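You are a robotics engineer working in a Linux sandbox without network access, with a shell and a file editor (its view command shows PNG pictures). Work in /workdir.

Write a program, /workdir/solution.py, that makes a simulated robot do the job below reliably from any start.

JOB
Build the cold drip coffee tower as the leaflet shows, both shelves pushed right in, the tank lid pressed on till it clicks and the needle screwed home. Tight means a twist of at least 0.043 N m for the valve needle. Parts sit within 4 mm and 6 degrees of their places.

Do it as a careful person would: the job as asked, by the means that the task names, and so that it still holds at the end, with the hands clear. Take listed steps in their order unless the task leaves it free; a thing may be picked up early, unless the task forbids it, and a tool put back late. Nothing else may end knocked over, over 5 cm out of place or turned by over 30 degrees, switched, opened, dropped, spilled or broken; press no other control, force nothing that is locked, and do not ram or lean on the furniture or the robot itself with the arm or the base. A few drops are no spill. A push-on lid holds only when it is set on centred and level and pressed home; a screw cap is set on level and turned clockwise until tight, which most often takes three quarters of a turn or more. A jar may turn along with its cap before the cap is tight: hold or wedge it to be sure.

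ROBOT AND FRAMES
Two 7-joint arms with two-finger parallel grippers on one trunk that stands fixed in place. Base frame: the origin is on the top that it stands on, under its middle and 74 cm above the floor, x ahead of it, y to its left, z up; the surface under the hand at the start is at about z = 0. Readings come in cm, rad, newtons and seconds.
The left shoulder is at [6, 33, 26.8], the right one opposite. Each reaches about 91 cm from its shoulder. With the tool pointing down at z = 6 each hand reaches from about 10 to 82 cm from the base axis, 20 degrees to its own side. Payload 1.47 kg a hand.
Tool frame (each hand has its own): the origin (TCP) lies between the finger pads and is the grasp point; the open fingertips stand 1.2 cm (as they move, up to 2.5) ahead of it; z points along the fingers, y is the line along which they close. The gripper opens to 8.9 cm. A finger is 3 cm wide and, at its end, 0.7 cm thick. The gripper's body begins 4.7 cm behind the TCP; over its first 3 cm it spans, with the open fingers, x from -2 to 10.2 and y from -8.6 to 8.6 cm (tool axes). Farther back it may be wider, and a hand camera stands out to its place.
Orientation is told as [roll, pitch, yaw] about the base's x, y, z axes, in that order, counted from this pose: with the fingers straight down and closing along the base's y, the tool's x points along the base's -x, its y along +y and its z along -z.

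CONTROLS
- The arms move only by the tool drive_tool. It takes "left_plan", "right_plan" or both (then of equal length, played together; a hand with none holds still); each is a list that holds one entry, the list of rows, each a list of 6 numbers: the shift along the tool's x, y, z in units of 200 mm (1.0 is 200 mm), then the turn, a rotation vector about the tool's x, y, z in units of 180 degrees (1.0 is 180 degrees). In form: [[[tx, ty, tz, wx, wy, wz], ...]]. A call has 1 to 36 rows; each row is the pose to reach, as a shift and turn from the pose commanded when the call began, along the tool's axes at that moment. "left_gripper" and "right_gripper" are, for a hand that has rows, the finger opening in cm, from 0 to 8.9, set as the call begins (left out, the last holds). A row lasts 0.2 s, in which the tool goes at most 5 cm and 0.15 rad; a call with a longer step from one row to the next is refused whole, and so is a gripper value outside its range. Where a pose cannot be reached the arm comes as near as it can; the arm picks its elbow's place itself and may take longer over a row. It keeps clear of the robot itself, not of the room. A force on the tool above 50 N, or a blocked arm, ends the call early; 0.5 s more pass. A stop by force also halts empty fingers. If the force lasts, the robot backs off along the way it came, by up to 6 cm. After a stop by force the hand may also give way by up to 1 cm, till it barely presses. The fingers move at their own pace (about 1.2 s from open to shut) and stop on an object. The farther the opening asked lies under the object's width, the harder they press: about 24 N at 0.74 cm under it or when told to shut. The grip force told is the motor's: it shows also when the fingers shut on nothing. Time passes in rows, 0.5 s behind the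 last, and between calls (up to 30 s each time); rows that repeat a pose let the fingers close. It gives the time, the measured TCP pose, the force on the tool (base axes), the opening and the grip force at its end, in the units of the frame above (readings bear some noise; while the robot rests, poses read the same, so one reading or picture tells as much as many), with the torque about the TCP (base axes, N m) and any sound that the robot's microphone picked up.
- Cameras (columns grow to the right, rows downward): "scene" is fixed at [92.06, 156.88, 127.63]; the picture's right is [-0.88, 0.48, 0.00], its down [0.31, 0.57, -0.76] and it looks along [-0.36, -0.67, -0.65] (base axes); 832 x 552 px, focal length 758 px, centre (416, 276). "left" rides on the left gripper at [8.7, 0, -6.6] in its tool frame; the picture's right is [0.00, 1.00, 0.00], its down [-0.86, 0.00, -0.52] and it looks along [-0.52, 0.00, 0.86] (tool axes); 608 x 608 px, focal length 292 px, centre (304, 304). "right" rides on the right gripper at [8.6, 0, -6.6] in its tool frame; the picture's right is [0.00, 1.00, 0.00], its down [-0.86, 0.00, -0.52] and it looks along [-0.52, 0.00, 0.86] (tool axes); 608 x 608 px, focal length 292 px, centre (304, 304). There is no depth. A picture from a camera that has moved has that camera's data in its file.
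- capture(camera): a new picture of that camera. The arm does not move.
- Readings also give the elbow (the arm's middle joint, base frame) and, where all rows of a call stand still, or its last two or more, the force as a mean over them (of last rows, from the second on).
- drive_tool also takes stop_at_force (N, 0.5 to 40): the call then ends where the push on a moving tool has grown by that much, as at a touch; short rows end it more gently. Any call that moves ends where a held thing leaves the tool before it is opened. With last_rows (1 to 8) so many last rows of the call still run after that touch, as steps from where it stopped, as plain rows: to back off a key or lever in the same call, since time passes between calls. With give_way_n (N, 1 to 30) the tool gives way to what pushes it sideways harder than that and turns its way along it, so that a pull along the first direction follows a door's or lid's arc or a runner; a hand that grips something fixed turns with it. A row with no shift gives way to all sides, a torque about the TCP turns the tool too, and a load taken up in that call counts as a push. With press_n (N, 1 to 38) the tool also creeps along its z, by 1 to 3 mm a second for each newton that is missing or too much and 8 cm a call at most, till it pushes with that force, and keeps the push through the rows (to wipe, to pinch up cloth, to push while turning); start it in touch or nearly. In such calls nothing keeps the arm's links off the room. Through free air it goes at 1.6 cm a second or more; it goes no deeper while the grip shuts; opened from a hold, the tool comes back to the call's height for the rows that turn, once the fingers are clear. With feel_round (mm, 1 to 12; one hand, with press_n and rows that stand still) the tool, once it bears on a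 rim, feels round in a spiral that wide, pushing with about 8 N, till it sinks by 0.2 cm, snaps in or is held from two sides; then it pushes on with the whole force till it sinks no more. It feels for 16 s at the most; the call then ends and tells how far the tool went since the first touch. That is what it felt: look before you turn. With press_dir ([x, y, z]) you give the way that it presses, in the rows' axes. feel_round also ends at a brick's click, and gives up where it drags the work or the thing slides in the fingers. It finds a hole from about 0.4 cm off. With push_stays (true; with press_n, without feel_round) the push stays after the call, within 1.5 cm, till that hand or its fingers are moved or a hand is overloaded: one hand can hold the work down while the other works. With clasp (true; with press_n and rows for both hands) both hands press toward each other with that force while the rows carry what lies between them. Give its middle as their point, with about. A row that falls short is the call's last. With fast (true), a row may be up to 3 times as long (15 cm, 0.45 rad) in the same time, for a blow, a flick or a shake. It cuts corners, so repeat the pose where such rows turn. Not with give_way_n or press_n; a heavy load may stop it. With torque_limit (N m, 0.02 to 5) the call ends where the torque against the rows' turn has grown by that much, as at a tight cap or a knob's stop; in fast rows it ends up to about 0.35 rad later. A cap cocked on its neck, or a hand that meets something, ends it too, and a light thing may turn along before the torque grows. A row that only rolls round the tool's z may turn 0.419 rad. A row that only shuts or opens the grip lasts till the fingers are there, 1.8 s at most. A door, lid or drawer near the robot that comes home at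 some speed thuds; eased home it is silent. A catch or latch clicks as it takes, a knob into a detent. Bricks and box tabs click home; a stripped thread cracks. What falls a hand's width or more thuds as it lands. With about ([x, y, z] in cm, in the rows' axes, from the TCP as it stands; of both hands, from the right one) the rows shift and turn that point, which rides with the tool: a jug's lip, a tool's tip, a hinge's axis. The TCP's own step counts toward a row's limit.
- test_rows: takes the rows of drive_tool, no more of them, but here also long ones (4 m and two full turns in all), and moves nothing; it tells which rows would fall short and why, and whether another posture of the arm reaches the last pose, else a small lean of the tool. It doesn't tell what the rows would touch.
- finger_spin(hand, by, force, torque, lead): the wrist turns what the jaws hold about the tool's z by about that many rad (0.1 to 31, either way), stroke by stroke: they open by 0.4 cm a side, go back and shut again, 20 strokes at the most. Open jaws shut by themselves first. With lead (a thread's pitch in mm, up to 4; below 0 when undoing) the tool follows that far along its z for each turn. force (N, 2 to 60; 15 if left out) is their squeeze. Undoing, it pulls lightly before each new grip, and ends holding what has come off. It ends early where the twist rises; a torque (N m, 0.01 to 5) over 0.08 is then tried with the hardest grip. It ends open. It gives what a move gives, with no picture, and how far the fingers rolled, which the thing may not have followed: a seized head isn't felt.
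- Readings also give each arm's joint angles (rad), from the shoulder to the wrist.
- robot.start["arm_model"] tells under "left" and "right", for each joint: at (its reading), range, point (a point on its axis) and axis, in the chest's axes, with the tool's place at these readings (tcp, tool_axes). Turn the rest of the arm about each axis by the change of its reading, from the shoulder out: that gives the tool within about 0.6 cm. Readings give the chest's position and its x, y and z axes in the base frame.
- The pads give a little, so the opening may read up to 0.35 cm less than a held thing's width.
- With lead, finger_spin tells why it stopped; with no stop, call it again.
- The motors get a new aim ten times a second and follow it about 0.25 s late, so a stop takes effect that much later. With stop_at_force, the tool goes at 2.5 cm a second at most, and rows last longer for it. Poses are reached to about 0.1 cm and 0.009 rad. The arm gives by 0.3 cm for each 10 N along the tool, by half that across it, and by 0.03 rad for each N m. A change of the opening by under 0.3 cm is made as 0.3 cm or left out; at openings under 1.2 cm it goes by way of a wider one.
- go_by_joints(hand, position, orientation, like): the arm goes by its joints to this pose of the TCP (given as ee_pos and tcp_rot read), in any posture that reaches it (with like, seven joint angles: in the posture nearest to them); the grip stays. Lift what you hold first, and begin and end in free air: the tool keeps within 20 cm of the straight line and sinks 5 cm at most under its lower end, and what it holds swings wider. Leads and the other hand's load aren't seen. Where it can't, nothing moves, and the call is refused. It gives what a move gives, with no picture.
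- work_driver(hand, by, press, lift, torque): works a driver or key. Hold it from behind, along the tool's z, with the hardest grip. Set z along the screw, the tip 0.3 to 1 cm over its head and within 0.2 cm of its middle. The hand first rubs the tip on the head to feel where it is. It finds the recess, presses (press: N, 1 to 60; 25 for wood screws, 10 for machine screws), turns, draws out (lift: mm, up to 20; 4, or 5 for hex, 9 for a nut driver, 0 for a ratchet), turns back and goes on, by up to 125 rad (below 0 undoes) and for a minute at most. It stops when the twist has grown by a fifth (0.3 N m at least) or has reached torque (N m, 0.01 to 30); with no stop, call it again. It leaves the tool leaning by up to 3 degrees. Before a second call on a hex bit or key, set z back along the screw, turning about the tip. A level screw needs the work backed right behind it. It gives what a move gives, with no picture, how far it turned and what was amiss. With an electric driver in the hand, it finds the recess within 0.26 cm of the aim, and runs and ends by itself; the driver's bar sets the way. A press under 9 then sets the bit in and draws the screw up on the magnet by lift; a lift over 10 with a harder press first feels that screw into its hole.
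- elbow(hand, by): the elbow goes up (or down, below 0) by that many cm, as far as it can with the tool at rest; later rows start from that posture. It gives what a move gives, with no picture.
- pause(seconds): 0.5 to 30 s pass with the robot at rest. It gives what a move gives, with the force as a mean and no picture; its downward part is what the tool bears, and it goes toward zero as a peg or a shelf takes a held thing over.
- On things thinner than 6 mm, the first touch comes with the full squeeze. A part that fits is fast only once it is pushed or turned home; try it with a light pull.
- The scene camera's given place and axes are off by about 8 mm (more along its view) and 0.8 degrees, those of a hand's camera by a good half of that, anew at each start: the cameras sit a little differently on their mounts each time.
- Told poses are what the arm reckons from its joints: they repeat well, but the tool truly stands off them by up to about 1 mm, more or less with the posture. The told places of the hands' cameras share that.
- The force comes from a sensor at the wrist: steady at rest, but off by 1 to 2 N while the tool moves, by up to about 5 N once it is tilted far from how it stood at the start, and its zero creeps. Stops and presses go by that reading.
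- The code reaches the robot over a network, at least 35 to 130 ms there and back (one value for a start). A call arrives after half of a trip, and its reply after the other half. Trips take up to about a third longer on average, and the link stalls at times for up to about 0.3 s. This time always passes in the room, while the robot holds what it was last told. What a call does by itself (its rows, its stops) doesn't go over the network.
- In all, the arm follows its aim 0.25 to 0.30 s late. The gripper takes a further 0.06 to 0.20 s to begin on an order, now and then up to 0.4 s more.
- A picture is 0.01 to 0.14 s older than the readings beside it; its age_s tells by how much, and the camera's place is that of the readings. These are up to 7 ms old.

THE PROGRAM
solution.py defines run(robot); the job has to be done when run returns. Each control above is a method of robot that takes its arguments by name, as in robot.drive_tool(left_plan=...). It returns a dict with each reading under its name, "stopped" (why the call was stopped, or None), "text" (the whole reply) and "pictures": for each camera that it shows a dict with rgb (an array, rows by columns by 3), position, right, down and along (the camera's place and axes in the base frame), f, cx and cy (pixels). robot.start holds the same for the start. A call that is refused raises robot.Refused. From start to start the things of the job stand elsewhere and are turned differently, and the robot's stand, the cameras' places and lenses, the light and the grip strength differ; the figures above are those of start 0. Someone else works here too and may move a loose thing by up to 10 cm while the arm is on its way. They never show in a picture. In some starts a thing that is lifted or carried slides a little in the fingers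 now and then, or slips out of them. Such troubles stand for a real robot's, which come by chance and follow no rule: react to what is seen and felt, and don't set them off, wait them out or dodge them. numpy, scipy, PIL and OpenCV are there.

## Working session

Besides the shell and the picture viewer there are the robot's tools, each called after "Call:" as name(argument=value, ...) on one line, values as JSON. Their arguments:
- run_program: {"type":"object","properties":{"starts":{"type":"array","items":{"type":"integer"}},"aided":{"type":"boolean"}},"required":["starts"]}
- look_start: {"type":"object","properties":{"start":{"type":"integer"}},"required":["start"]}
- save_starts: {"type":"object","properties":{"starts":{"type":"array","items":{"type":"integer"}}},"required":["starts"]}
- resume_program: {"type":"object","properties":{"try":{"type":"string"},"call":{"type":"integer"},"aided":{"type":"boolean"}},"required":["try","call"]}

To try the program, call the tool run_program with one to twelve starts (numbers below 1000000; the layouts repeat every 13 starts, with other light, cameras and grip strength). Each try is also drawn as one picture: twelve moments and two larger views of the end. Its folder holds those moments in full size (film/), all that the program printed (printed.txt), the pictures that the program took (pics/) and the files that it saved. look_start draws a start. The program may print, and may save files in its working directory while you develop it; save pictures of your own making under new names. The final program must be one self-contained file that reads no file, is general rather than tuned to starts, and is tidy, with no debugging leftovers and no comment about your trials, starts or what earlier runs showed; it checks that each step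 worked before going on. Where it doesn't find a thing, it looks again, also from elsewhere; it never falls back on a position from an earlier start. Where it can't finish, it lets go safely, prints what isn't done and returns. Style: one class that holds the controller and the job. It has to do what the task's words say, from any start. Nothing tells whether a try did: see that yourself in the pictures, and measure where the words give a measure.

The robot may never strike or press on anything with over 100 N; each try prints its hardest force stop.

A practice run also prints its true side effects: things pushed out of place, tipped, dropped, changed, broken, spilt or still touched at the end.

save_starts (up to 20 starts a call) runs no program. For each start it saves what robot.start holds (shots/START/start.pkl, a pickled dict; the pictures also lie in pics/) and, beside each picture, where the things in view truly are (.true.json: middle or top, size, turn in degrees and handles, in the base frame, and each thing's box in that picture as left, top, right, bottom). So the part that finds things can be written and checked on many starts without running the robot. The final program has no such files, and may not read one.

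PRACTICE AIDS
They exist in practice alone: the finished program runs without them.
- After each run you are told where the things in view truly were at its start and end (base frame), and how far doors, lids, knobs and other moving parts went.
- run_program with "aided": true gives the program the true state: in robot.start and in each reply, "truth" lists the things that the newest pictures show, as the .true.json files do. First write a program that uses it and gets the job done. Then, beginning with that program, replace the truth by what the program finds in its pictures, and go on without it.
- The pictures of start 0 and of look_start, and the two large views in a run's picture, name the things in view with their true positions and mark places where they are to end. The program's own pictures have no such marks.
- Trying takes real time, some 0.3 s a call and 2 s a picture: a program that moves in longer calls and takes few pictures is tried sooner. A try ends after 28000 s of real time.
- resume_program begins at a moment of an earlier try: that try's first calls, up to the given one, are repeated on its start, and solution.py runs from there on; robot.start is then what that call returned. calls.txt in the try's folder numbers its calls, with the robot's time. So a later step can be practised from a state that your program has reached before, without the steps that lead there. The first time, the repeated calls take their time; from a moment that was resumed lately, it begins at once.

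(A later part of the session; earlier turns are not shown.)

```bash
cd /workdir; wc -l dev/*.py; cat dev/job.py
```

```text
    37 dev/build.py
  1602 dev/built_046.py
    26 dev/cal.py
   432 dev/core.py
    77 dev/dbg.py
    27 dev/drop.py
     7 dev/ed.py
    73 dev/exp.py
    76 dev/fake.py
    21 dev/fallen.py
    78 dev/fitdev.py
     5 dev/full.py
    18 dev/holds.py
   891 dev/job.py
    10 dev/k.py
   105 dev/lib.py
    14 dev/mont.py
    36 dev/offline.py
    11 dev/ortho.py
    47 dev/ov.py
   426 dev/see.py
    20 dev/slip.py
    26 dev/surv.py
    38 dev/tip.py
     9 dev/up.py
  4112 total
from contextlib import suppress
from itertools import product

from see import *

# Width between the pads, and the height of the fingertips over the part's foot.
GRIPS = {"carafe": (5.76, 4.4), "ring": (5.76, 0.88), "collar": (5.18, 0.95), "glass": (4.96, 4.5),
         "basket": (5.34, 1.5), "plate": (1.3, 1.05), "nozzle": (5.18, 1.25), "tank": (5.76, 4.2),
         "lid": (5.78, 0.78), "base": (3.4, 1.2), "upright": (1.2, 20.7), "shelf": (2.78, 0.28), "needle": (2.36, 0)}
COLLAR_SQUEEZE = 3.6
UPRIGHTS = {"first upright": 5.2, "second upright": -5.2}
SLOT_DEPTH = 1.7
SHELVES = {"lower shelf": 10.67, "upper shelf": 22.2}
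# What each round part sits on, and how deep it goes in there.
SEATS = {"carafe": ("base", 1.78), "ring": ("carafe", 0.8), "collar": ("lower shelf", 0.8), "glass": ("collar", 1.6),
         "basket": ("glass", 3.0), "plate": ("basket", 0.6), "nozzle": ("upper shelf", 1.15), "tank": ("nozzle", 1.1),
         "lid": ("tank", 0.7), "needle": ("lid", 6.4)}
# These go in between the uprights, where the fingers have to close from front and back.
BETWEEN = ("collar", "glass", "basket", "plate", "nozzle")
ORDER = ["carafe", "ring", *UPRIGHTS, "lower shelf", "collar", "glass", "basket", "plate", "upper shelf", "nozzle",
         "tank", "lid", "needle"]
# The ring is sought last, since the basket's rim looks much like it.
LOOSE = [*SHELVES, *sorted(SEATS, key="ring".__eq__)]
# The needle is tight at 0.043 N m; the strokes go on till the wrist reads well over that.
LEAST_TWIST, AMPLE_TWIST = 0.048, 0.055


def aimed(point, yaw, lean, seen):
    """The tool pose whose camera has a point at the place `seen` in its own frame."""
    pose = tool_pose((0, 0, 0), yaw, lean)
    return shifted(pose, np.asarray(point) - apply(pose @ CAMERA, seen))


def grasps_of(kind):
    """Tool poses in a part's own frame, each with its cost."""
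    width, tips = GRIPS[kind]
    back = frame((0, 0, -tip_length(COLLAR_SQUEEZE if kind == "collar" else width)))
    if kind == "upright":
        return [(tool_pose(UP * tips, yaw) @ back, 0) for yaw in (np.pi / 2, -np.pi / 2)]
    if kind == "shelf":
        return [(tool_pose((0, y, tips + up), side * np.pi / 2, -side * lean) @ back, cost - side) for side in (1, -1)
                for lean, y, up, cost in ((0.1, -5.2, 0, 1), (0.3, -5.2, 0.27, 8), (-0.4, -4.7, 0.42, 16), (-0.75, -4.7, 0.85, 20))]
    if kind == "needle":
        return [(tool_pose(UP * 7.75, np.pi, -angle) @ back @ frame((0.5, 0, deep)), cost)
                for angle, deep, cost in ((0.55, 0.48, 1), (0.8, 0.6, 0), (1.05, 0.76, 1), (1.3, 0.95, 2), (1.55, 0.8, 4))]
    if kind == "base":
        return [(tool_pose((0, y, tips + 1.2 * abs(lean)), yaw, lean) @ back, 10 * abs(lean))
                for lean in (0, 0.3, -0.3) for y in (4.3, -4.3) for yaw in (0, np.pi)]
    grasps = []
    for lean in (0, 0.2, 0.4, -0.25, -0.5):
        # A leaning finger's low corner has to clear a ledge under the grip.
        aside = 1.05 if kind == "collar" and lean >= 0 else 0.7 * np.sign(lean) * (kind in ("plate", "nozzle"))
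        rise = 0.8 * abs(lean) * (kind in ("plate", "nozzle"))
        grasps += [(tool_pose(UP * (tips + rise), yaw, lean) @ back @ frame((aside, 0, 0)), 25 * abs(lean)) for yaw in TURNS]
    return grasps


def has_fallen(name, pose):
    return kind_of(name) in FALLS and pose[2, 2] < 0.9


def middle_of(name, pose):
    """The point of the table under a thing's middle."""
    return apply(pose, UP * height_of(name) / 2) * [1, 1, 0]


def girth(kind):
    return 2 * SHAPES[kind][1][0][5]


def righted(kind, hold):
    """The most nearly upright pose on the table to which the hand can turn a fallen part, if any."""
    balls, square = hand_balls(girth(kind)), standing((0, 0, 0), np.arctan2(hold[1, 0], hold[1, 1]))
    falls = (0, 85, -85) if height_of(kind) > 3 else (40, -40, 55, -55, 70, -70, 80, -80)
    for fall in falls * int(abs(hold[1, 2]) < 0.7):
        rest = resting(kind, fall) @ square
        if min(apply(rest @ np.linalg.inv(hold), balls[:, :3])[:, 2] - balls[:, 3]) > 0.15:
            return rest
    return None


def righting_grasps(kind, pose):
    """Grasps of a fallen part across its waist, leaning toward its top so that it can be turned up.

    Where that leaves no room, a tall part can be taken by its ends and laid down elsewhere.
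    """
    pointing, grasps = np.arctan2(pose[1, 2], pose[0, 2]), []
    tip = tip_length(COLLAR_SQUEEZE if kind == "collar" else girth(kind))
    waists = apply(pose, [waist_of(kind) + off * UP for off in ((0, 3, -3) if kind == "upright" else [0])])
    for waist, bearing in product(waists, TURNS if pose[2, 2] < -0.99 else [pointing]):
        corner = waist - UP * min(waist[2] - 0.25, 1.3)
        for lean in (1.2, 1.1, 0.95, 0.8, 0.4, 0.1, -0.1, -0.45, -0.6):
            tool = tool_pose(corner, bearing + np.pi * (lean < 0), lean) @ frame((1.5 * np.sign(lean), 0, -tip))
            rest = righted(kind, np.linalg.inv(tool) @ pose)
            if rest is not None:
                grasps.append((tool, 12 * np.arccos(rest[2, 2]) + abs(lean - 0.95)))
    if 3 < height_of(kind) < FULL_OPEN and abs(pose[2, 2]) < 0.3:
        middle, back = middle_of(kind, pose), frame((0, 0, -tip_length(height_of(kind))))
        grasps += [(tool_pose(middle + UP * (0.3 + 1.5 * abs(lean)), pointing + side * np.pi / 2, lean) @ back, 25 + 9 * abs(lean))
                   for side in (1, -1) for lean in (0, 0.4, -0.4)]
    return [(np.linalg.inv(pose) @ tool, cost) for tool, cost in grasps]


def balls_round(name):
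    """Spheres that cover a thing, in its own frame."""
    balls = []
    for x, y, low, high, half_x, half_y, _ in SHAPES[kind_of(name)][1]:
        radius = min(half_x, half_y, max((high - low) / 2, 1.0))
        along = [np.linspace(-half + radius, half - radius, int(np.ceil(half / radius))) if half > radius else [0]
                 for half in (half_x, half_y, (high - low) / 2)]
        balls += [(x + i, y + j, (low + high) / 2 + k, 1.1 * radius) for i in along[0] for j in along[1] for k in along[2]]
    return np.array(balls)


class Job(See):
    def __init__(self, robot):
        super().__init__(robot)
        self.built = ["base"]
        self.ways_out = []
        self.table = None
        self.width, self.lay = 0.0, None
        self.mark_room()

    def note(self, *a):
        pass

    # ---- finding things ----

    def reach_to(self, points, hand=None):
        """How far points lie from the axis of an arm."""
        return np.linalg.norm(np.asarray(points)[..., :2] - self.chains[hand or self.hand]["points"][0, :2], axis=-1)

    def view_point(self, point, distance, lowest, yaws=TURNS, costs=np.zeros(12)):
        """Looks at a point from about that distance, with the TCP no lower than `lowest`."""
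        options = [(aimed(point, yaw, lean, distance * unit((0, -0.25, 1))), cost + 2 * abs(lean - 0.3))
                   for yaw, cost in zip(yaws, costs) for lean in (-0.3, 0, 0.2, 0.4, 0.6, 0.8, 1.0)]
        poses = np.array([shifted(pose, UP * max(0, lowest - pose[2, 3])) for pose, _ in options])
        targets = point + UP + 2.5 * np.array([heading(angle) for angle in TURNS[::2]])
        rays = np.linspace(targets, (poses @ CAMERA)[:, None, :3, 3], 30)[4:]
        screened = (distance_to(self.obstacles(["leaflet"]), rays) < 0).any(axis=0).mean(axis=1)
        costs = np.array([cost for _, cost in options]) + 8 * screened + 0.5 * np.maximum(0, 20 - self.reach_to(poses[:, :3, 3]))
        try:
            self.go(poses[:, None], FULL_OPEN, costs=costs, least=2.5)
        except RuntimeError:
            return []
        return [self.look()]

    def other_yaws(self):
        """Yaws that show a thing from another side than the hand sees it now."""
        return yaw_of(self.aim) + np.pi + TURNS[3:10]

    def find(self, name, views, near=None, least=0.3):
        merit, pose = self.search(views, name, near)
        self.note("search", name, merit, pose)
        if merit > least:
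            self.things[name] = pose
            self.astray.pop(name, None)
        return merit > least

    def recognise(self, views, name, near=None):
        """The merit and the pose of the likeliest way in which a thing stands or lies on the table."""
        twins = [other for other in self.things if SHAPES[kind_of(other)][0] == SHAPES[kind_of(name)][0]]
        views, finds = [self.blanked(view, twins) for view in views], []
        for fall in (0, *FALLS.get(kind_of(name), ())):
            merit, pose = self.search(views, name, near, fall)
            if merit and fall and name in UPRIGHTS:
                merit, pose = self.propped(views, name, pose)
            finds.append((merit * (0.87 if fall == 180 else 0.75 if name in UPRIGHTS and not fall else 1), pose))
        self.note("recognise", name, *[merit for merit, _ in finds])
        return max(finds, key=lambda find: find[0])

    def propped(self, views, name, pose):
        """Measures a fallen upright in all six freedoms and all ways round, since it may lie on other things."""
        middle = standing(middle_of(name, pose), np.arctan2(pose[1, 2], pose[0, 2]))
        starts = [middle @ standing(UP, yaw) @ resting("upright", 90) @ standing((0, 0, 0), face)
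                  for yaw in (0, np.pi) for face in (0, np.pi)]
        pose, _, found = max((self.fit(views, name, start, np.repeat([1.5, 0.1], 3), 1.8, middle) for start in starts),
                             key=lambda fit: fit[2])
        return found ** 2 - 0.1, pose

    def free_slots(self, name):
        """The poses in which an upright can stand in the parts block."""
        slots = [self.things["block"] @ standing((x, 0, 0.6), yaw) for yaw in (0, np.pi) for x in RACK_SLOTS]
        others = [self.things[other] for other in UPRIGHTS if other != name and other in self.things]
        return [slot for slot in slots if all(apart(slot, other) > 2 for other in others)]

    def find_aloft(self, name, last):
        """The pose of a part that has dropped onto the parts block or onto its place on the tower, if it has."""
        seats = self.free_slots(name) if name in UPRIGHTS else []
        if self.table is not None and name in ORDER and ORDER.index(name) == len(self.built) - 1:
            seats.append(self.place_of(name))
        seats = sorted([seat for seat in seats if apart(seat, last) < 10], key=lambda seat: apart(seat, last))
        if not seats:
            return None
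        height, (inside, colours, _), best = height_of(name), probes(kind_of(name)), (0.55, None)
        outlook = seats[0][:3, 3] + UP * height / 2, 24 + height, seats[0][2, 3] + height + 5
        views = self.view_point(*outlook) + self.view_point(*outlook, self.other_yaws())
        # It may also stand beside its seat, on the rim.
        rim = seats[0][2, 3] + (SEATS[name][1] if name in SEATS else SLOT_DEPTH)
        perch = standing((*(seats[0] if name in SEATS else last)[:2, 3], rim), yaw_of(last))
        for start in seats + [shifted(perch, (1.3 * i, 1.3 * j, 0)) for i, j in product(range(-2, 3), repeat=2)]:
            pose, _, found = self.fit(views, name, start, [0.5, 0.5, 0.3, 0, 0, 0.1 * (name not in SEATS)], 0.8)
            points = apply(pose @ np.linalg.inv(resting(kind_of(name))), inside)
            shown = max((np.mean(self.sample(view, "labels", points) == colours) for view in views), default=0)
            if found > best[0] and (name in CLEAR or shown > 0.5):
                best = found, pose
        self.note("aloft", name, *best)
        return best[1]

    def hunt(self, name, last):
        """Finds a thing that is no longer in its last known pose."""
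        self.things.pop(name, None)
        self.astray[name] = last
        if not self.held:
            self.grip(FULL_OPEN)
        pose = self.find_aloft(name, last)
        pose = self.comb_table(name, middle_of(name, last)) if pose is None else pose
        # From above an upright looks the same both ways round; one that still stands faces as it did.
        if name in UPRIGHTS and not has_fallen(name, pose) and pose[:3, 1] @ last[:3, 1] < 0:
            pose = pose @ standing((0, 0, 0), np.pi)
        self.note("hunted", name, pose)
        self.things[name] = pose
        del self.astray[name]

    def comb_table(self, name, last):
        """The pose of a thing on the table, sought round the spot where it last was and then all over."""
        close, best = 26 + height_of("rack" if name == "block" else name), (0.0, None)
        middle = self.things["base"][:3, 3] if "base" in self.things else last
        around = [middle + radius * heading(angle) for radius in (22, 48) for angle in TURNS[1::2]]
        spots = [(last, close + 10), (last, 50)] + [(spot, 50) for spot in sorted(around, key=lambda spot: np.linalg.norm(spot - last))]
        for count, (spot, distance) in enumerate(spots):
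            views = self.view_point(spot, distance, 0.7 * distance, self.other_yaws() if count == 1 else TURNS)
            merit, pose = self.recognise(views, name)
            if merit > 0.2:
                views += self.view_point(middle_of(name, pose), close, 0.7 * close, self.other_yaws())
                best = max(best, self.recognise(views, name, middle_of(name, pose)), key=lambda find: find[0])
            if best[0] > max(0.28, 0.45 - 0.05 * count):
                return best[1]
        raise RuntimeError(f"the {name} is nowhere to be seen")

    def calibrate(self, views):
        """Measures the base together with the camera's place on the hand."""
        for reach in (1.5, 0.5):
            self.things["base"], self.mounts[self.hand], found = self.fit(
                views, "base", self.things["base"], ON_TABLE, reach, mount_slack=np.repeat([0.5, 0.01], 3))
        self.note("calibrated", found, self.things["base"], self.mounts[self.hand][:3, 3])
        return found > 0.6

    def swap_hands(self):
        self.hand = HANDS[self.hand == "left"]

    def park(self):
        """Takes the arm up and out of the other arm's way."""
        shoulder = self.chains[self.hand]["points"][0]
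        options = [(tool_pose(shoulder * [1, 1, 0] + 41 * UP + radius * heading(bearing), bearing + turn),
                    0.2 * (35 - radius) + 4 * abs(bearing - 0.8 * np.sign(shoulder[1])))
                   for bearing in np.arange(-0.8, 0.9, 0.2) for radius in (27, 35) for turn in (2, 3, 4)]
        self.go([[pose] for pose, _ in options], FULL_OPEN, costs=np.array([cost for _, cost in options]), least=4)
< truncated lines 286-622 >
...            continue
            self.things["base"] = base
            return
        raise RuntimeError("the shelves cannot be pushed in from either side")

    # ---- building ----

    def line_up(self, places, depth, top, back, near):
        """Goes to where the held thing and its support are seen together; gives the best of some places."""
        routes = []
        for place in places:
            goal = place @ np.linalg.inv(self.hold)
            above = shifted(goal, UP * (top + 3 - place[2, 3]))
            routes.append([shifted(above, -back * heading(yaw_of(goal))), above, shifted(goal, UP * depth), goal])
        place = places[self.go(routes, float(self.reading("opening")), near, least=-0.5)]
        self.ways_out = [self.aim]
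        view = self.look()
        self.check_hold(view)
        return place, view

    def check_support(self, view, name, slack):
        """Measures the part that the hand is lined up with, from elsewhere if need be."""
        if self.refit(view, name, slack):
            return
        lined_up, opening, self.ways_out = self.aim, float(self.reading("opening")), []
        if self.seen_in_place(name, slack):
            self.go([[lined_up]], opening, [name], least=-0.5)
            self.ways_out = [self.aim]
            return
        if self.built == ["base"]:
            self.measure_base()
        raise RuntimeError(f"the {name} is not where it was")

    def neighbours(self, name):
        """The parts of the tower that the hand has to come close to with this one."""
        if name == "needle":
            return ["tank", "lid"]
        return [part for part in self.built if part not in UPRIGHTS or name == "collar"]

    def place_of(self, name):
        """Where a part belongs, going by the part that bears it."""
        if name in SEATS:
            support, depth = SEATS[name]
            return frame(self.things[support][:3, 3] + UP * (height_of(support) - depth))
        return self.things["base"] @ frame((UPRIGHTS[name], 0, 0.9) if name in UPRIGHTS else UP * SHELVES[name])

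    def is_placed(self, name):
        play = (0.35, 0.35, 0.8 if name in UPRIGHTS else 0.35)
        return name in self.things and np.all(np.abs(self.things[name] - self.place_of(name))[:3, 3] < play)

    def stack(self, name):
        """Sets a round part into the one below it; the needle is let go a little short of its thread."""
        (support, depth), short = SEATS[name], 1.1 * (name == "needle")
        if name == "collar" and abs(self.hold[0, 2]) > 0.15:
            raise OutOfReach("it needs another grip")
        yaws = yaw_of(self.things["base"]) - yaw_of(np.linalg.inv(self.hold)) + TURNS[::6 if name in BETWEEN else 1]
        top = max(self.things[part][2, 3] + height_of(part) for part in self.built)
        place, view = self.line_up([standing(self.place_of(name)[:3, 3] + short * UP, yaw) for yaw in yaws],
                                   depth - short, top, 0 if short else 6, self.neighbours(name))
        self.check_support(view, support, [0.15, 0.15, 0, 0, 0, 0])
        place[:3, 3] = self.place_of(name)[:3, 3]
        self.lower(shifted(place, short * UP), depth - short, 0.3 if short else 0.11)
        self.let_go(self.width + 1.0)
        self.things[name] = place
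        self.back_out()

    def seen_in_place(self, name, slack):
        """Measures a part of the tower from new viewpoints; tells whether it is there."""
        top = self.things[name][:3, 3] + UP * height_of(name)
        return any(self.refit(view, name, slack) for yaws in (TURNS[:6], TURNS[6:])
                   for view in self.view_point(top, 26, top[2] + 4, yaws))

    def check_seat(self, name):
        slack = {"upright": [0.2, 0.2, 0.3, 0, 0, 0.02], "shelf": [0.1, 0.3, 0.05, 0, 0, 0.02]}.get(kind_of(name), [0.3, 0.3, 0.3, 0, 0, 0])
        if not self.refit(self.look(), name, slack) and not self.seen_in_place(name, slack):
            self.astray[name] = self.things.pop(name)
            raise RuntimeError("it is not to be seen in its place")
        if not self.is_placed(name):
            raise RuntimeError("it does not sit right")

    def plant(self, name, support="base"):
        """Stands an upright in its slot of the base, or back in the parts block."""
        places = [self.place_of(name)] if support == "base" else self.free_slots(name)
        place, view = self.line_up(places, SLOT_DEPTH, height_of(support), 0, [support])
        slot = np.linalg.inv(self.things[support]) @ place
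        self.check_support(view, support, [0.05, 0.05, 0, 0, 0, 0.002])
        try:
            self.lower(self.things[support] @ slot, SLOT_DEPTH)
        except RuntimeError:
            if self.held:
                self.feel_slide(self.things[support] @ slot @ frame((0, 2.6, SLOT_DEPTH)))
            raise
        self.let_go(self.width + 1.8)
        self.things[name], self.ways_out = self.things[support] @ slot, []
        self.line(self.aim @ frame(-7 * UP))

    def slide(self, name):
        """Pushes a shelf into the slots of the uprights, a little higher or lower where it sticks."""
        base = self.things["base"]
        inward = base[:3, 1]
        route = self.shelf_route(base, name, self.hold)
        if route[0][:3, 2] @ inward < 0:
            raise OutOfReach("it needs another grip")
        self.go([route], GRIPS["shelf"][0], self.built)
        self.check_hold(self.look())
        out, _, goal = self.shelf_route(base, name, self.hold)
        self.line(shifted(goal, -6.8 * inward))
        self.ways_out = [out]
        if self.line(shifted(goal, -4.3 * inward), step=0.3, stop_at_force=4):
            raise RuntimeError("it does not go between the uprights")
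        error = self.settle(shifted(goal, -4.3 * inward))
        for rise in (0, 0.08, -0.08, 0.16, -0.16):
            goal = error @ self.shelf_route(base, name, self.hold)[-1]
            self.line(shifted(self.aim, UP * (goal[2, 3] + rise - self.aim[2, 3])))
            self.line(shifted(goal, rise * UP + 0.25 * inward), step=0.12, stop_at_force=4)
            self.check_hold(self.look())
            self.note("slid", rise, (np.linalg.inv(base) @ self.measured() @ self.hold)[:3, 3], self.reading("ft_force") @ base[:3, :3])
            if (np.linalg.inv(base) @ self.measured() @ self.hold)[1, 3] > -0.1:
                break
            self.line(shifted(self.aim, -0.8 * inward), step=0.2)
        else:
            raise RuntimeError("it sticks in the slots")
        self.let_go(4.5)
        self.things[name], self.ways_out = base @ frame(UP * (SHELVES[name] - 0.03)), []
        self.line(shifted(self.aim, 1.5 * UP - 5 * inward))

    def clicked(self):
        return "snap" in self.sounds or "click" in self.sounds

    def press_lid(self):
        """Presses the lid on with the shut fingers, harder each time, till it has clicked."""
        if self.clicked():
            return
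        self.grip(0)
        touches = [tool_pose(self.things["lid"][:3, 3] + UP * (1.6 + tip_length(0)), yaw) for yaw in TURNS]
        touch = touches[self.go([[shifted(pose, 3 * UP), pose] for pose in touches], 0, ["lid"])]
        self.ways_out = [self.aim]
        self.line(shifted(touch, 0.7 * UP))
        self.line(shifted(touch, -0.6 * UP), step=0.1, stop_at_force=3)
        for force in (10, 16, 22, 30, 38):
            if not self.clicked():
                self.call("drive_tool", **{f"{self.hand}_plan": [[[0] * 6] * 4]}, press_n=force)
        self.aims[self.hand] = self.measured()
        self.back_out()
        if not self.clicked():
            raise RuntimeError("it did not click")

    def measure_needle(self):
        """Measures the needle's head, starting from the lid, which may have shifted with its shelf."""
        view = self.look()
        if self.refit(view, "lid", [0.5, 0.5, 0, 0, 0, 0], 0.8):
            self.things["needle"][:2, 3] = self.things["lid"][:2, 3]
        self.check_support(view, "needle", [0.1, 0.1, 0.3, 0, 0, 0])

    def screw_needle(self):
        """Screws the needle home in short strokes, pressing so that the tank holds against the twist."""
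        self.grip(4.0)
        level = self.things["lid"][2, 3] + 1.6 + 0.9 + tip_length(GRIPS["needle"][0])
        axis = self.things["needle"][:3, 3] * [1, 1, 0] + UP * level
        routes = [[tool_pose(axis + 3 * UP, yaw)] + [tool_pose(axis, yaw + turn) for turn in (0, 0.7, 0, -0.7)] for yaw in TURNS]
        yaw = TURNS[self.go(routes, 4.0, ["needle", "lid"])]
        self.ways_out = [self.aim]
        self.measure_needle()
        axis[:2] = self.things["needle"][:2, 3]
        if self.line(tool_pose(axis, yaw), step=0.3, stop_at_force=4):
            raise RuntimeError("the fingers do not go round its head")
        aside, inward, seated, twists = np.zeros(3), self.things["base"][:3, 1], False, [0.0]
        for _ in range(45):
            self.line(tool_pose(axis, yaw + 0.7))
            if abs(self.grip(0) - GRIPS["needle"][0]) > 0.45:
                self.grip(3.6)
                raise RuntimeError("its head is not between the fingers")
            self.line(tool_pose(axis + aside - UP * (0.8 if seated else 0.35), yaw - 0.7), hold=3)
            push, twist = self.reading("ft_force"), self.reading("torque")[2]
            self.line(tool_pose(axis + aside, yaw - 0.7), opening=3.6, hold=3)
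            push, twist = push - self.reading("ft_force"), twist - self.reading("torque")[2]
            self.note("stroke", seated, aside @ self.things["base"][:3, :3], push @ self.things["base"][:3, :3], twist)
            twists += [twist] * seated
            if np.mean(twists[-2:]) > AMPLE_TWIST or len(twists) > 7:
                break
            seated = bool(twist > 0.028)
            # The hand is kept bearing lightly inward, so that the strokes do not work the shelf out.
            aside = np.clip(aside + 0.04 * (push + 0.4 * inward) * [1, 1, 0], -0.25, 0.25)
        self.back_out()
        home = self.things["needle"][2, 3] = self.things["lid"][2, 3] + 1.6 - 7.0
        self.measure_needle()
        if self.things["needle"][2, 3] > home + 0.35:
            raise RuntimeError("it is not home")
        if np.convolve(twists, (0.5, 0.5)).max() < LEAST_TWIST:
            raise RuntimeError("it did not come tight")

    def shelf_is_in(self, name):
        """Looks from the front at whether a shelf is right in."""
        base, yaws = self.things["base"], TURNS
        for _ in range(3):
            views = self.view_point(apply(base, (0, -3.5, SHELVES[name])), 27, SHELVES[name] + 3, yaws)
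            if views and self.refit(views[0], name, [0.2, 0.4, 0.02, 0, 0, 0.05]):
                place = np.linalg.inv(base) @ self.things[name]
                self.note("shelf", name, place)
                return place[1, 3] - 5.2 * abs(yaw_of(place)) > -0.22
            yaws = self.other_yaws()
        return False

    def push_shelves(self):
        """Takes a shelf that has worked loose by its tab, which squares it, and pushes it back in."""
        base = self.things["base"]
        inward = base[:3, 1]
        for name, level in SHELVES.items():
            if self.shelf_is_in(name):
                continue
            self.grip(4.5)
            grasps = [base @ tool_pose((0, -3.8, level + 0.9), side * np.pi / 2, -side * lean)
                      @ frame((1.5 * side, 0, -tip_length(GRIPS["shelf"][0]))) for side in (1, -1) for lean in (0.4, 0.6, 0.85)]
            grasp = grasps[self.go([[shifted(pose, UP - 4 * inward), pose] for pose in grasps], 4.5, [name])]
            self.ways_out = [self.aim]
            if not self.line(grasp, step=0.5, hold=2, stop_at_force=4):
                self.grip(0)
                self.line(shifted(grasp, 0.6 * inward), step=0.1, stop_at_force=5)
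                self.grip(4.5)
            self.back_out()
            if not self.shelf_is_in(name):
                raise RuntimeError(f"the {name} is not right in")

    def assemble(self, name):
        """Takes a part to its place; after a mishap it looks again, takes a new grip or seeks the part."""
        for attempt in range(9):
            try:
                if name in self.astray:
                    self.hunt(name, self.astray[name])
                if not self.is_placed(name):
                    if not self.held:
                        self.pick(name)
                    if self.lay is not None and name in SEATS:
                        self.set_down(self.hand)
                        continue
                    (self.stack if name in SEATS else self.plant if name in UPRIGHTS else self.slide)(name)
                self.check_seat(name)
                self.built.append(name)
                return
            except RuntimeError as trouble:
                print(f"{name}: {trouble}")
                hopeless = isinstance(trouble, OutOfReach) and (self.held is None or name not in UPRIGHTS)
            try:
                self.back_out()
                if self.held and (hopeless or attempt % 2):
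                    self.set_down(self.hand)
                elif not self.held and hopeless and attempt % 2 and name in self.things:
                    self.fetch(name)
            except RuntimeError as trouble:
                print(f"{name}: {trouble}")
        raise RuntimeError(f"the {name} is not in its place")

    def persist(self, subject, step):
        """Does a step, anew after a mishap."""
        for _ in range(3):
            try:
                for name, last in list(self.astray.items()):
                    self.hunt(name, last)
                return step()
            except RuntimeError as trouble:
                print(f"{subject}: {trouble}")
            self.back_out()
            if self.held:
                self.set_down(self.hand)
        raise RuntimeError(f"the work on the {subject} failed")

    def build(self):
        views = self.survey()
        for _ in range(3):
            if not self.persist("base", self.make_room):
                break
            views = []
        self.measure_base(views)
        for name in ORDER:
            self.sounds = ""
            self.assemble(name)
            if name == "lid":
                self.persist(name, self.press_lid)
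        self.persist("needle", self.screw_needle)
        self.persist("shelves", self.push_shelves)

    def put_away(self):
        """Puts down what the hand still holds and takes it clear."""
        for step in (self.back_out, lambda: self.held and self.set_down(self.hand), self.park):
            try:
                step()
            except (RuntimeError, self.robot.Refused) as trouble:
                print(f"clearing away: {trouble}")

    def work(self):
        try:
            self.build()
            print("The tower is built.")
        except Exception as trouble:
            missing = [name for name in ORDER if name not in self.built]
            print(f"Not finished: {trouble}. Parts not in place: {', '.join(missing) or 'none'}.")
        self.put_away()
```

```bash
cd /workdir; sed -n 284,625p dev/job.py
```

```text
        if "leaflet" in self.things or self.find("leaflet", [scene, *views], least=0.2):
            views += self.view_point(self.things["leaflet"][:3, 3], 50, 36)
            self.find("leaflet", [scene, *views], self.things["leaflet"][:3, 3])
            self.mark_room()
        for name in [name for name in ["rack", *LOOSE] if not self.find(name, views)]:
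            self.hunt(name, frame(base))
        self.mark_room()
        feet = [pose[:3, 3] for pose in self.things.values()] + [chain["points"][0] for chain in self.chains.values()]
        self.table = ConvexHull(np.array(feet)[:, :2]).equations
        self.things["block"] = self.things.pop("rack")
        for name, x in zip(UPRIGHTS, RACK_SLOTS):
            self.things[name] = self.things["block"] @ frame((x, 0, 0.6))
        return views

    def measure_base(self, views=()):
        """Measures the base from close by on all sides, and settles which side is its front."""
        for _ in range(3):
            close, aside = [], np.array([0, -0.3, 0.3, -0.6, 0.6])
            for yaw in TURNS[::3]:
                close += self.view_point(self.things["base"][:3, 3] + 2.6 * UP, 22, 11, yaw + aside, 3 * np.abs(aside))
            if self.find("base", close, self.things["base"][:3, 3]) and self.calibrate([*views, *close]):
                return self.choose_front()
            views = ()
            self.hunt("base", self.things["base"])
        raise RuntimeError("the base could not be measured")

    def refit(self, view, name, slack, reach=0.3, least=0.35):
        """Measures a thing anew near its known place; gives the share of its edges seen, or 0 if it is not there."""
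        before = self.things[name]
        pose, _, found = self.fit([view], name, before, slack, reach)
        self.note("refit", name, found, pose[:3, 3] - before[:3, 3], pose)
        if found < least:
            return 0.0
        self.things[name] = pose
        return found

    # ---- handling ----

    def settle(self, goal):
        """Drives to a pose; gives the correction for what the arm still stood off it."""
        self.line(goal, hold=2)
        error = goal @ np.linalg.inv(self.measured())
        self.line(error @ goal, hold=2)
        return error

    def back_out(self):
        while self.ways_out:
            with suppress(OutOfReach):
                self.line(self.ways_out.pop(), step=2)

    def let_go(self, opening):
        self.things[self.held] = self.measured() @ self.hold
        self.held, self.load = None, np.zeros((0, 4))
        self.grip(min(opening, FULL_OPEN))

    def locate(self, name, least=0.42):
        """Measures a part that is to be picked; tells whether it was as expected, and else finds it anew."""
        view, pose = self.look(), self.things[name]
        fallen = has_fallen(name, pose)
        turned, raised = fallen or name not in SEATS or name == "needle", pose[2, 3] > 0.7 and not fallen
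        found = self.refit(view, name, [1, 1, 0.5 * raised, 0, 0, 0.1 * turned], 0.5, 0.25 if fallen else least)
        if found < 0.7 and name in FLAT and not raised and abs(pose[2, 2]) > 0.99:
            flipped = standing(pose[:3, 3] * [1, 1, 0]) @ resting(name, 0 if fallen else 180)
            flipped, _, better = self.fit([view], name, flipped, ON_TABLE)
            self.note("flipped", better)
            if better > max(found + 0.2, 0.6):
                self.things[name] = flipped
                self.back_out()
                return False
        if not found:
            self.back_out()
            if name in UPRIGHTS:
                self.follow_block()
            self.hunt(name, pose)
        return found > 0

    def follow_block(self):
        """Finds the parts block anew, and with it the uprights that stand in it."""
        before = self.things["block"]
        try:
            self.hunt("block", before)
        finally:
            change = self.things.setdefault("block", before) @ np.linalg.inv(before)
        for name in UPRIGHTS:
            if name in self.things and apart(self.things[name], before) < 6:
                self.things[name] = change @ self.things[name]

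    def is_gripping(self, name):
        """Tells whether the shut fingers have the part between them; the soft collar shows by the force alone."""
        if name == "collar":
            return self.reading("gripper_force") > 3.5
        return abs(self.reading("opening") - self.width) < 0.5

    def grasp(self, name, onward=()):
        """Shuts the fingers on a part, in a posture from which it can be moved by those offsets; gives the grasp."""
        kind = kind_of(name)
        for _ in range(5):
            if name in self.astray:
                self.hunt(name, self.astray[name])
            fallen = has_fallen(name, self.things[name])
            options = righting_grasps(kind, self.things[name]) if fallen else grasps_of(kind)
            on_tower = name in SEATS and apart(self.things[name], self.things["base"]) < 3
            if on_tower and name in BETWEEN and not fallen:
                self.things[name] = standing(self.things[name][:3, 3], yaw_of(self.things["base"]))
                options = [(grasp, cost) for grasp, cost in options if abs(grasp[1, 1]) > 0.99]
            grasps, costs = zip(*options)
            opening, lift = FULL_OPEN if fallen else GRIPS[kind][0] + 2.2, UP * (6 if name in UPRIGHTS and not fallen else 9)
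            self.grip(opening)
            routes = [[shifted(self.things[name] @ grasp, offset) for offset in (lift, lift / 2, 0 * lift, *onward)]
                      for grasp in grasps]
            near, least = ([name, *self.neighbours(name)], -0.5) if on_tower else ([name], 0.3)
            grasp = grasps[self.go(routes, opening, near, np.array(costs), least)]
            self.width = (height_of(kind) if abs(grasp[2, 1]) > 0.7 else girth(kind)) if fallen else GRIPS[kind][0]
            if not self.locate(name):
                continue
            self.ways_out = [shifted(self.things[name] @ grasp, lift)]
            self.line(shifted(self.things[name] @ grasp, UP * 4))
            blocked = self.line(self.things[name] @ grasp, step=0.5, hold=2, stop_at_force=6)
            if name not in UPRIGHTS and not fallen and not self.locate(name, 0.27):
                continue
            miss = (self.measured() - self.things[name] @ grasp)[:3, 3]
            if np.abs(miss[:2]).max() > 0.15 and not blocked:
                self.line(self.things[name] @ grasp, step=0.5, hold=2)
            if abs(miss[2]) < 0.25:
                self.grip(COLLAR_SQUEEZE if name == "collar" else 0)
                self.note("grip", name, self.reading("opening"), self.reading("gripper_force"), miss)
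                if self.is_gripping(name):
                    return grasp
            self.note("missed", name, miss, self.reading("opening"))
            self.grip(opening)
            self.back_out()
            if name != "base":
                self.astray[name] = self.things[name]
        raise RuntimeError("it could not be gripped")

    def pick(self, name):
        grasp, balls = self.grasp(name), balls_round(name)
        pose = self.things.pop(name)
        hold = np.linalg.inv(self.measured()) @ pose
        self.lay = shifted(pose, -middle_of(name, pose)) if has_fallen(name, pose) else None
        self.held, self.hold = name, shifted(hold, (0, -(hold @ grasp)[1, 3], 0))
        self.load = np.c_[apply(self.hold, balls[:, :3]), balls[:, 3]]
        self.line(shifted(self.aim, UP * 2.5), step=0.4)
        self.back_out()
        if not self.is_gripping(name):
            self.lose()

    def check_hold(self, view):
        """Measures how the held thing sits in the fingers, where it may have slid."""
        tool, opening = view["tool"], float(self.reading("opening"))
        if not self.is_gripping(self.held):
            self.lose()
        long, thin, soft = self.held in UPRIGHTS, self.held == "needle", self.held == "collar"
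        aslant = thin or self.lay is not None
        expected = tool @ np.diag([1, opening / GRIPS["collar"][0] if soft else 1, 1, 1]) @ self.hold

        def change_within(slack, reach, drop=0.0):
            pose, _, found = self.fit([view], self.held, shifted(expected, -drop * UP), slack, reach, tool)
            change = np.linalg.inv(tool) @ pose @ np.linalg.inv(expected) @ tool
            self.note("hold", self.held, found, change[:3, 3], np.degrees(Rotation.from_matrix(change[:3, :3]).as_rotvec()))
            return found - 0.06 * drop, change

        firm_found, firm = change_within([0.3, 0.05, 0.15 if aslant else 0.005, 0.01, 0.1 if long else 0.002, 0.01], 0.3)
        drops = (0, 0.8, 1.6) if self.held in (*CLEAR, "basket") else (0, 0.7) if self.held in SEATS and not (thin or soft) else [0]
        slid_found, slid = max((change_within([0.5, 0.05, 0.005 if long and not aslant else 0.5, 0.01, 0.1, 0.01], 0.7, drop)
                                for drop in drops), key=lambda find: find[0])
        plain = not thin and (abs(slid[2, 3]) > 0.2 or abs(slid[0, 2]) > 0.045)
        if max(firm_found, slid_found) < 0.35:
            raise RuntimeError("it does not sit in the fingers as it should")
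        self.hold = (slid if slid_found > firm_found + (0.04 if plain else 0.22) else firm) @ self.hold

    def lower(self, place, depth, stride=0.11):
        """Lowers the held thing into a place, feeling round for the way in."""
        goal = place @ np.linalg.inv(self.hold)
        self.line(shifted(goal, UP * (self.aim[2, 3] - goal[2, 3])))
        self.ways_out.append(self.aim)
        self.line(shifted(goal, UP * (depth + 3)))
        if self.line(shifted(goal, UP * (depth + 0.35)), step=0.4, stop_at_force=4):
            raise RuntimeError("something is in its way")
        goal = self.settle(shifted(goal, UP * (depth + 0.35))) @ goal
        for x, y in ((0, 0), (1, 0), (-1, 0), (0, 1), (0, -1), (2, 0), (-2, 0)):
            aside = stride * apply(standing((0, 0, 0), yaw_of(goal)), (x, y, 0))
            self.line(shifted(goal, aside + UP * (depth + 0.35)), step=0.5)
            # A needle whose point is off hangs aslant, so its head comes back over the hole on the way down.
            self.line(shifted(goal, aside * (self.held != "needle") - 0.4 * UP), step=0.1, stop_at_force=3)
            high = (self.measured() @ self.hold)[2, 3] - place[2, 3]
            self.note("lowered", (x, y), high, self.reading("ft_force"))
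            if high < {"upright": 0.8, "collar": 0.55}.get(kind_of(self.held), min(0.35, depth / 2)):
                return
            self.line(shifted(goal, aside + UP * (depth + 0.35)), step=0.5)
        raise RuntimeError("it does not go in")

    def feel_slide(self, spot):
        """Touches the held thing down on a level spot, which tells how far it has slid down in the fingers."""
        goal = spot @ np.linalg.inv(self.hold)
        self.line(shifted(self.aim, UP * (goal[2, 3] + 3.5 - self.aim[2, 3])), step=1)
        self.line(shifted(goal, 3.5 * UP))
        self.line(shifted(goal, -1.0 * UP), step=0.15, stop_at_force=3)
        pose = self.measured() @ self.hold
        self.note("felt", pose[2, 3] - spot[2, 3])
        self.hold = np.linalg.inv(self.measured()) @ shifted(pose, UP * (spot[2, 3] - pose[2, 3]))
        self.line(shifted(self.aim, 3 * UP))

    def table_spots(self, middle, spacing):
        """Points of a grid round `middle` that are surely on the table."""
        spots = middle * [1, 1, 0] + spacing * np.array([(i, j, 0) for i in range(-12, 13) for j in range(-12, 13)])
        return spots[(spots[:, :2] @ self.table[:, :2].T + self.table[:, 2]).max(axis=1) < 1]

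    def set_down(self, builder, site=None):
        """Puts the held part on a free spot that the building arm reaches well, away from the tower's site."""
        site = self.things["base"][:3, 3] if site is None else site
        name, spots = self.held, self.table_spots(site, 3.5)
        if name in UPRIGHTS:
            with suppress(RuntimeError):
                self.plant(name, "block")
            self.back_out()
        if not self.held:
            return
        faults = [np.abs(self.reach_to(spots, builder) - 42) - 10, self.reach_to(spots) - 62,
                  32 - self.reach_to(spots, HANDS[builder == "left"]), 24 - np.linalg.norm(spots, axis=1),
                  22 - np.linalg.norm(spots - site, axis=1), 2 * (9 - distance_to(self.obstacles(), spots + UP))]
        costs = 0.1 * (np.maximum(faults, 0) ** 2).sum(axis=0)
        best = np.argsort(costs)[:12]
        rest = resting(kind_of(name)) if self.lay is None else righted(kind_of(name), self.hold)
        rest = self.lay if rest is None else rest
        places = [standing(spots[i], yaw) @ rest for i in best for yaw in TURNS[::2]]
        routes = [[shifted(place @ np.linalg.inv(self.hold), UP * z) for z in (9, 4, 0)] for place in places]
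        index = self.go(routes, FULL_OPEN, costs=np.repeat(costs[best], 6), least=1.5)
        self.ways_out = [self.aim]
        self.line(routes[index][1])
        self.line(shifted(routes[index][2], -0.4 * UP), step=0.25, stop_at_force=3)
        self.let_go(self.width + 2)
        self.things[name] = places[index]
        self.back_out()
        if has_fallen(name, rest):
            self.astray[name] = places[index]

    def fetch(self, name):
        """The other arm brings over a part that the building arm cannot take."""
        builder = self.hand
        self.park()
        self.swap_hands()
        try:
            self.pick(name)
            self.set_down(builder)
        finally:
            self.back_out()
            self.park()
            self.hand = builder

    # ---- the base ----

    def make_room(self):
        """Slides the base outward if it stands too near the arm to build on; tells whether it did."""
        base = self.things["base"]
        if self.reach_to(base[:3, 3]) > 27:
            return False
        balls, options = balls_round("base"), []
        for spot in self.table_spots(base[:3, 3], 1.5):
            swept = apply(base, balls[:, :3]) + np.linspace(0.3, 1, 6)[:, None, None] * (spot - base[:3, 3])
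            blocking, cost = [], 0.2 * np.linalg.norm(spot - base[:3, 3]) + 0.5 * max(0, 33 - self.reach_to(spot))
            for name, pose in self.things.items():
                shape = self.solids_of(name, pose)
                near = distance_to(shape, spot + 2 * UP) < (0 if name in ORDER[:2] and not has_fallen(name, pose) else 11)
                if name != "base" and (near or distance_to(shape, swept).min() < 2.8):
                    blocking.append(name)
            if self.reach_to(spot) > 27.5 and set(blocking) <= set(LOOSE):
                options.append((cost + 3 * len(blocking), blocking, spot))
        if not options:
            return False
        _, blocking, spot = min(options, key=lambda option: option[0])
        self.note("site", spot, blocking)
        for name in blocking:
            self.pick(name)
            self.set_down(self.hand, spot)
        self.drag_base(spot)
        return True

    def drag_base(self, spot):
        """Takes the base by the wall of its hollow and slides it to a spot, bearing part of its weight."""
        way = spot - self.things["base"][:3, 3]
        self.grasp("base", [way / 3, 2 * way / 3, way, way + 9 * UP])
        start, rise, free = self.aim, 0.3, self.reading("ft_force")
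        if np.linalg.norm(self.things["base"][:3, 3] + way - spot) < 1:
            self.line(shifted(start, rise * UP))
            for share in np.linspace(0, 1, int(np.linalg.norm(way) / 2) + 2)[1:]:
                blocked = self.line(shifted(start, share * way + rise * UP), step=0.3, stop_at_force=20)
                drag = self.reading("ft_force") - free
                self.note("drag", share, rise, drag, blocked)
                if blocked or np.linalg.norm(drag) > 20:
                    break
                rise = np.clip(rise + 0.02 * (drag[2] + 5), 0.2, 0.8)
        self.things["base"] = shifted(self.things["base"], (self.measured() - start)[:3, 3] * [1, 1, 0])
        self.grip(GRIPS["base"][0] + 1.5)
        self.ways_out = [shifted(self.aim, 9 * UP)]
        self.back_out()
        self.locate("base")

    def shelf_route(self, base, name, hold):
        goal = base @ frame(UP * SHELVES[name]) @ np.linalg.inv(hold)
        return [shifted(goal, -out * base[:3, 1]) for out in (9, 4.5, 0)]

    def choose_front(self):
        """The base is the same from both sides: the front is where the shelves go in with most room."""
        sides = [self.things["base"] @ standing((0, 0, 0), yaw) for yaw in (0, np.pi)]
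        hold = np.linalg.inv(grasps_of("shelf")[0][0])
        for base in sorted(sides, key=lambda side: abs(self.reach_to(apply(side, (0, -10, 0))) - 45)):
            try:
                for name in SHELVES:
                    self.choose([self.shelf_route(base, name, hold)], GRIPS["shelf"][0], UPRIGHTS)
            except RuntimeError:
                continue
            self.things["base"] = base
            return
        raise RuntimeError("the shelves cannot be pushed in from either side")

    # ---- building ----

    def line_up(self, places, depth, top, back, near):
        """Goes to where the held thing and its support are seen together; gives the best of some places."""
        routes = []
        for place in places:
            goal = place @ np.linalg.inv(self.hold)
            above = shifted(goal, UP * (top + 3 - place[2, 3]))
            routes.append([shifted(above, -back * heading(yaw_of(goal))), above, shifted(goal, UP * depth), goal])
        place = places[self.go(routes, float(self.reading("opening")), near, least=-0.5)]
        self.ways_out = [self.aim]
        view = self.look()
        self.check_hold(view)
        return place, view

    def check_support(self, view, name, slack):
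        """Measures the part that the hand is lined up with, from elsewhere if need be."""
        if self.refit(view, name, slack):
            return
        lined_up, opening, self.ways_out = self.aim, float(self.reading("opening")), []
        if self.seen_in_place(name, slack):
            self.go([[lined_up]], opening, [name], least=-0.5)
            self.ways_out = [self.aim]
            return
        if self.built == ["base"]:
            self.measure_base()
```

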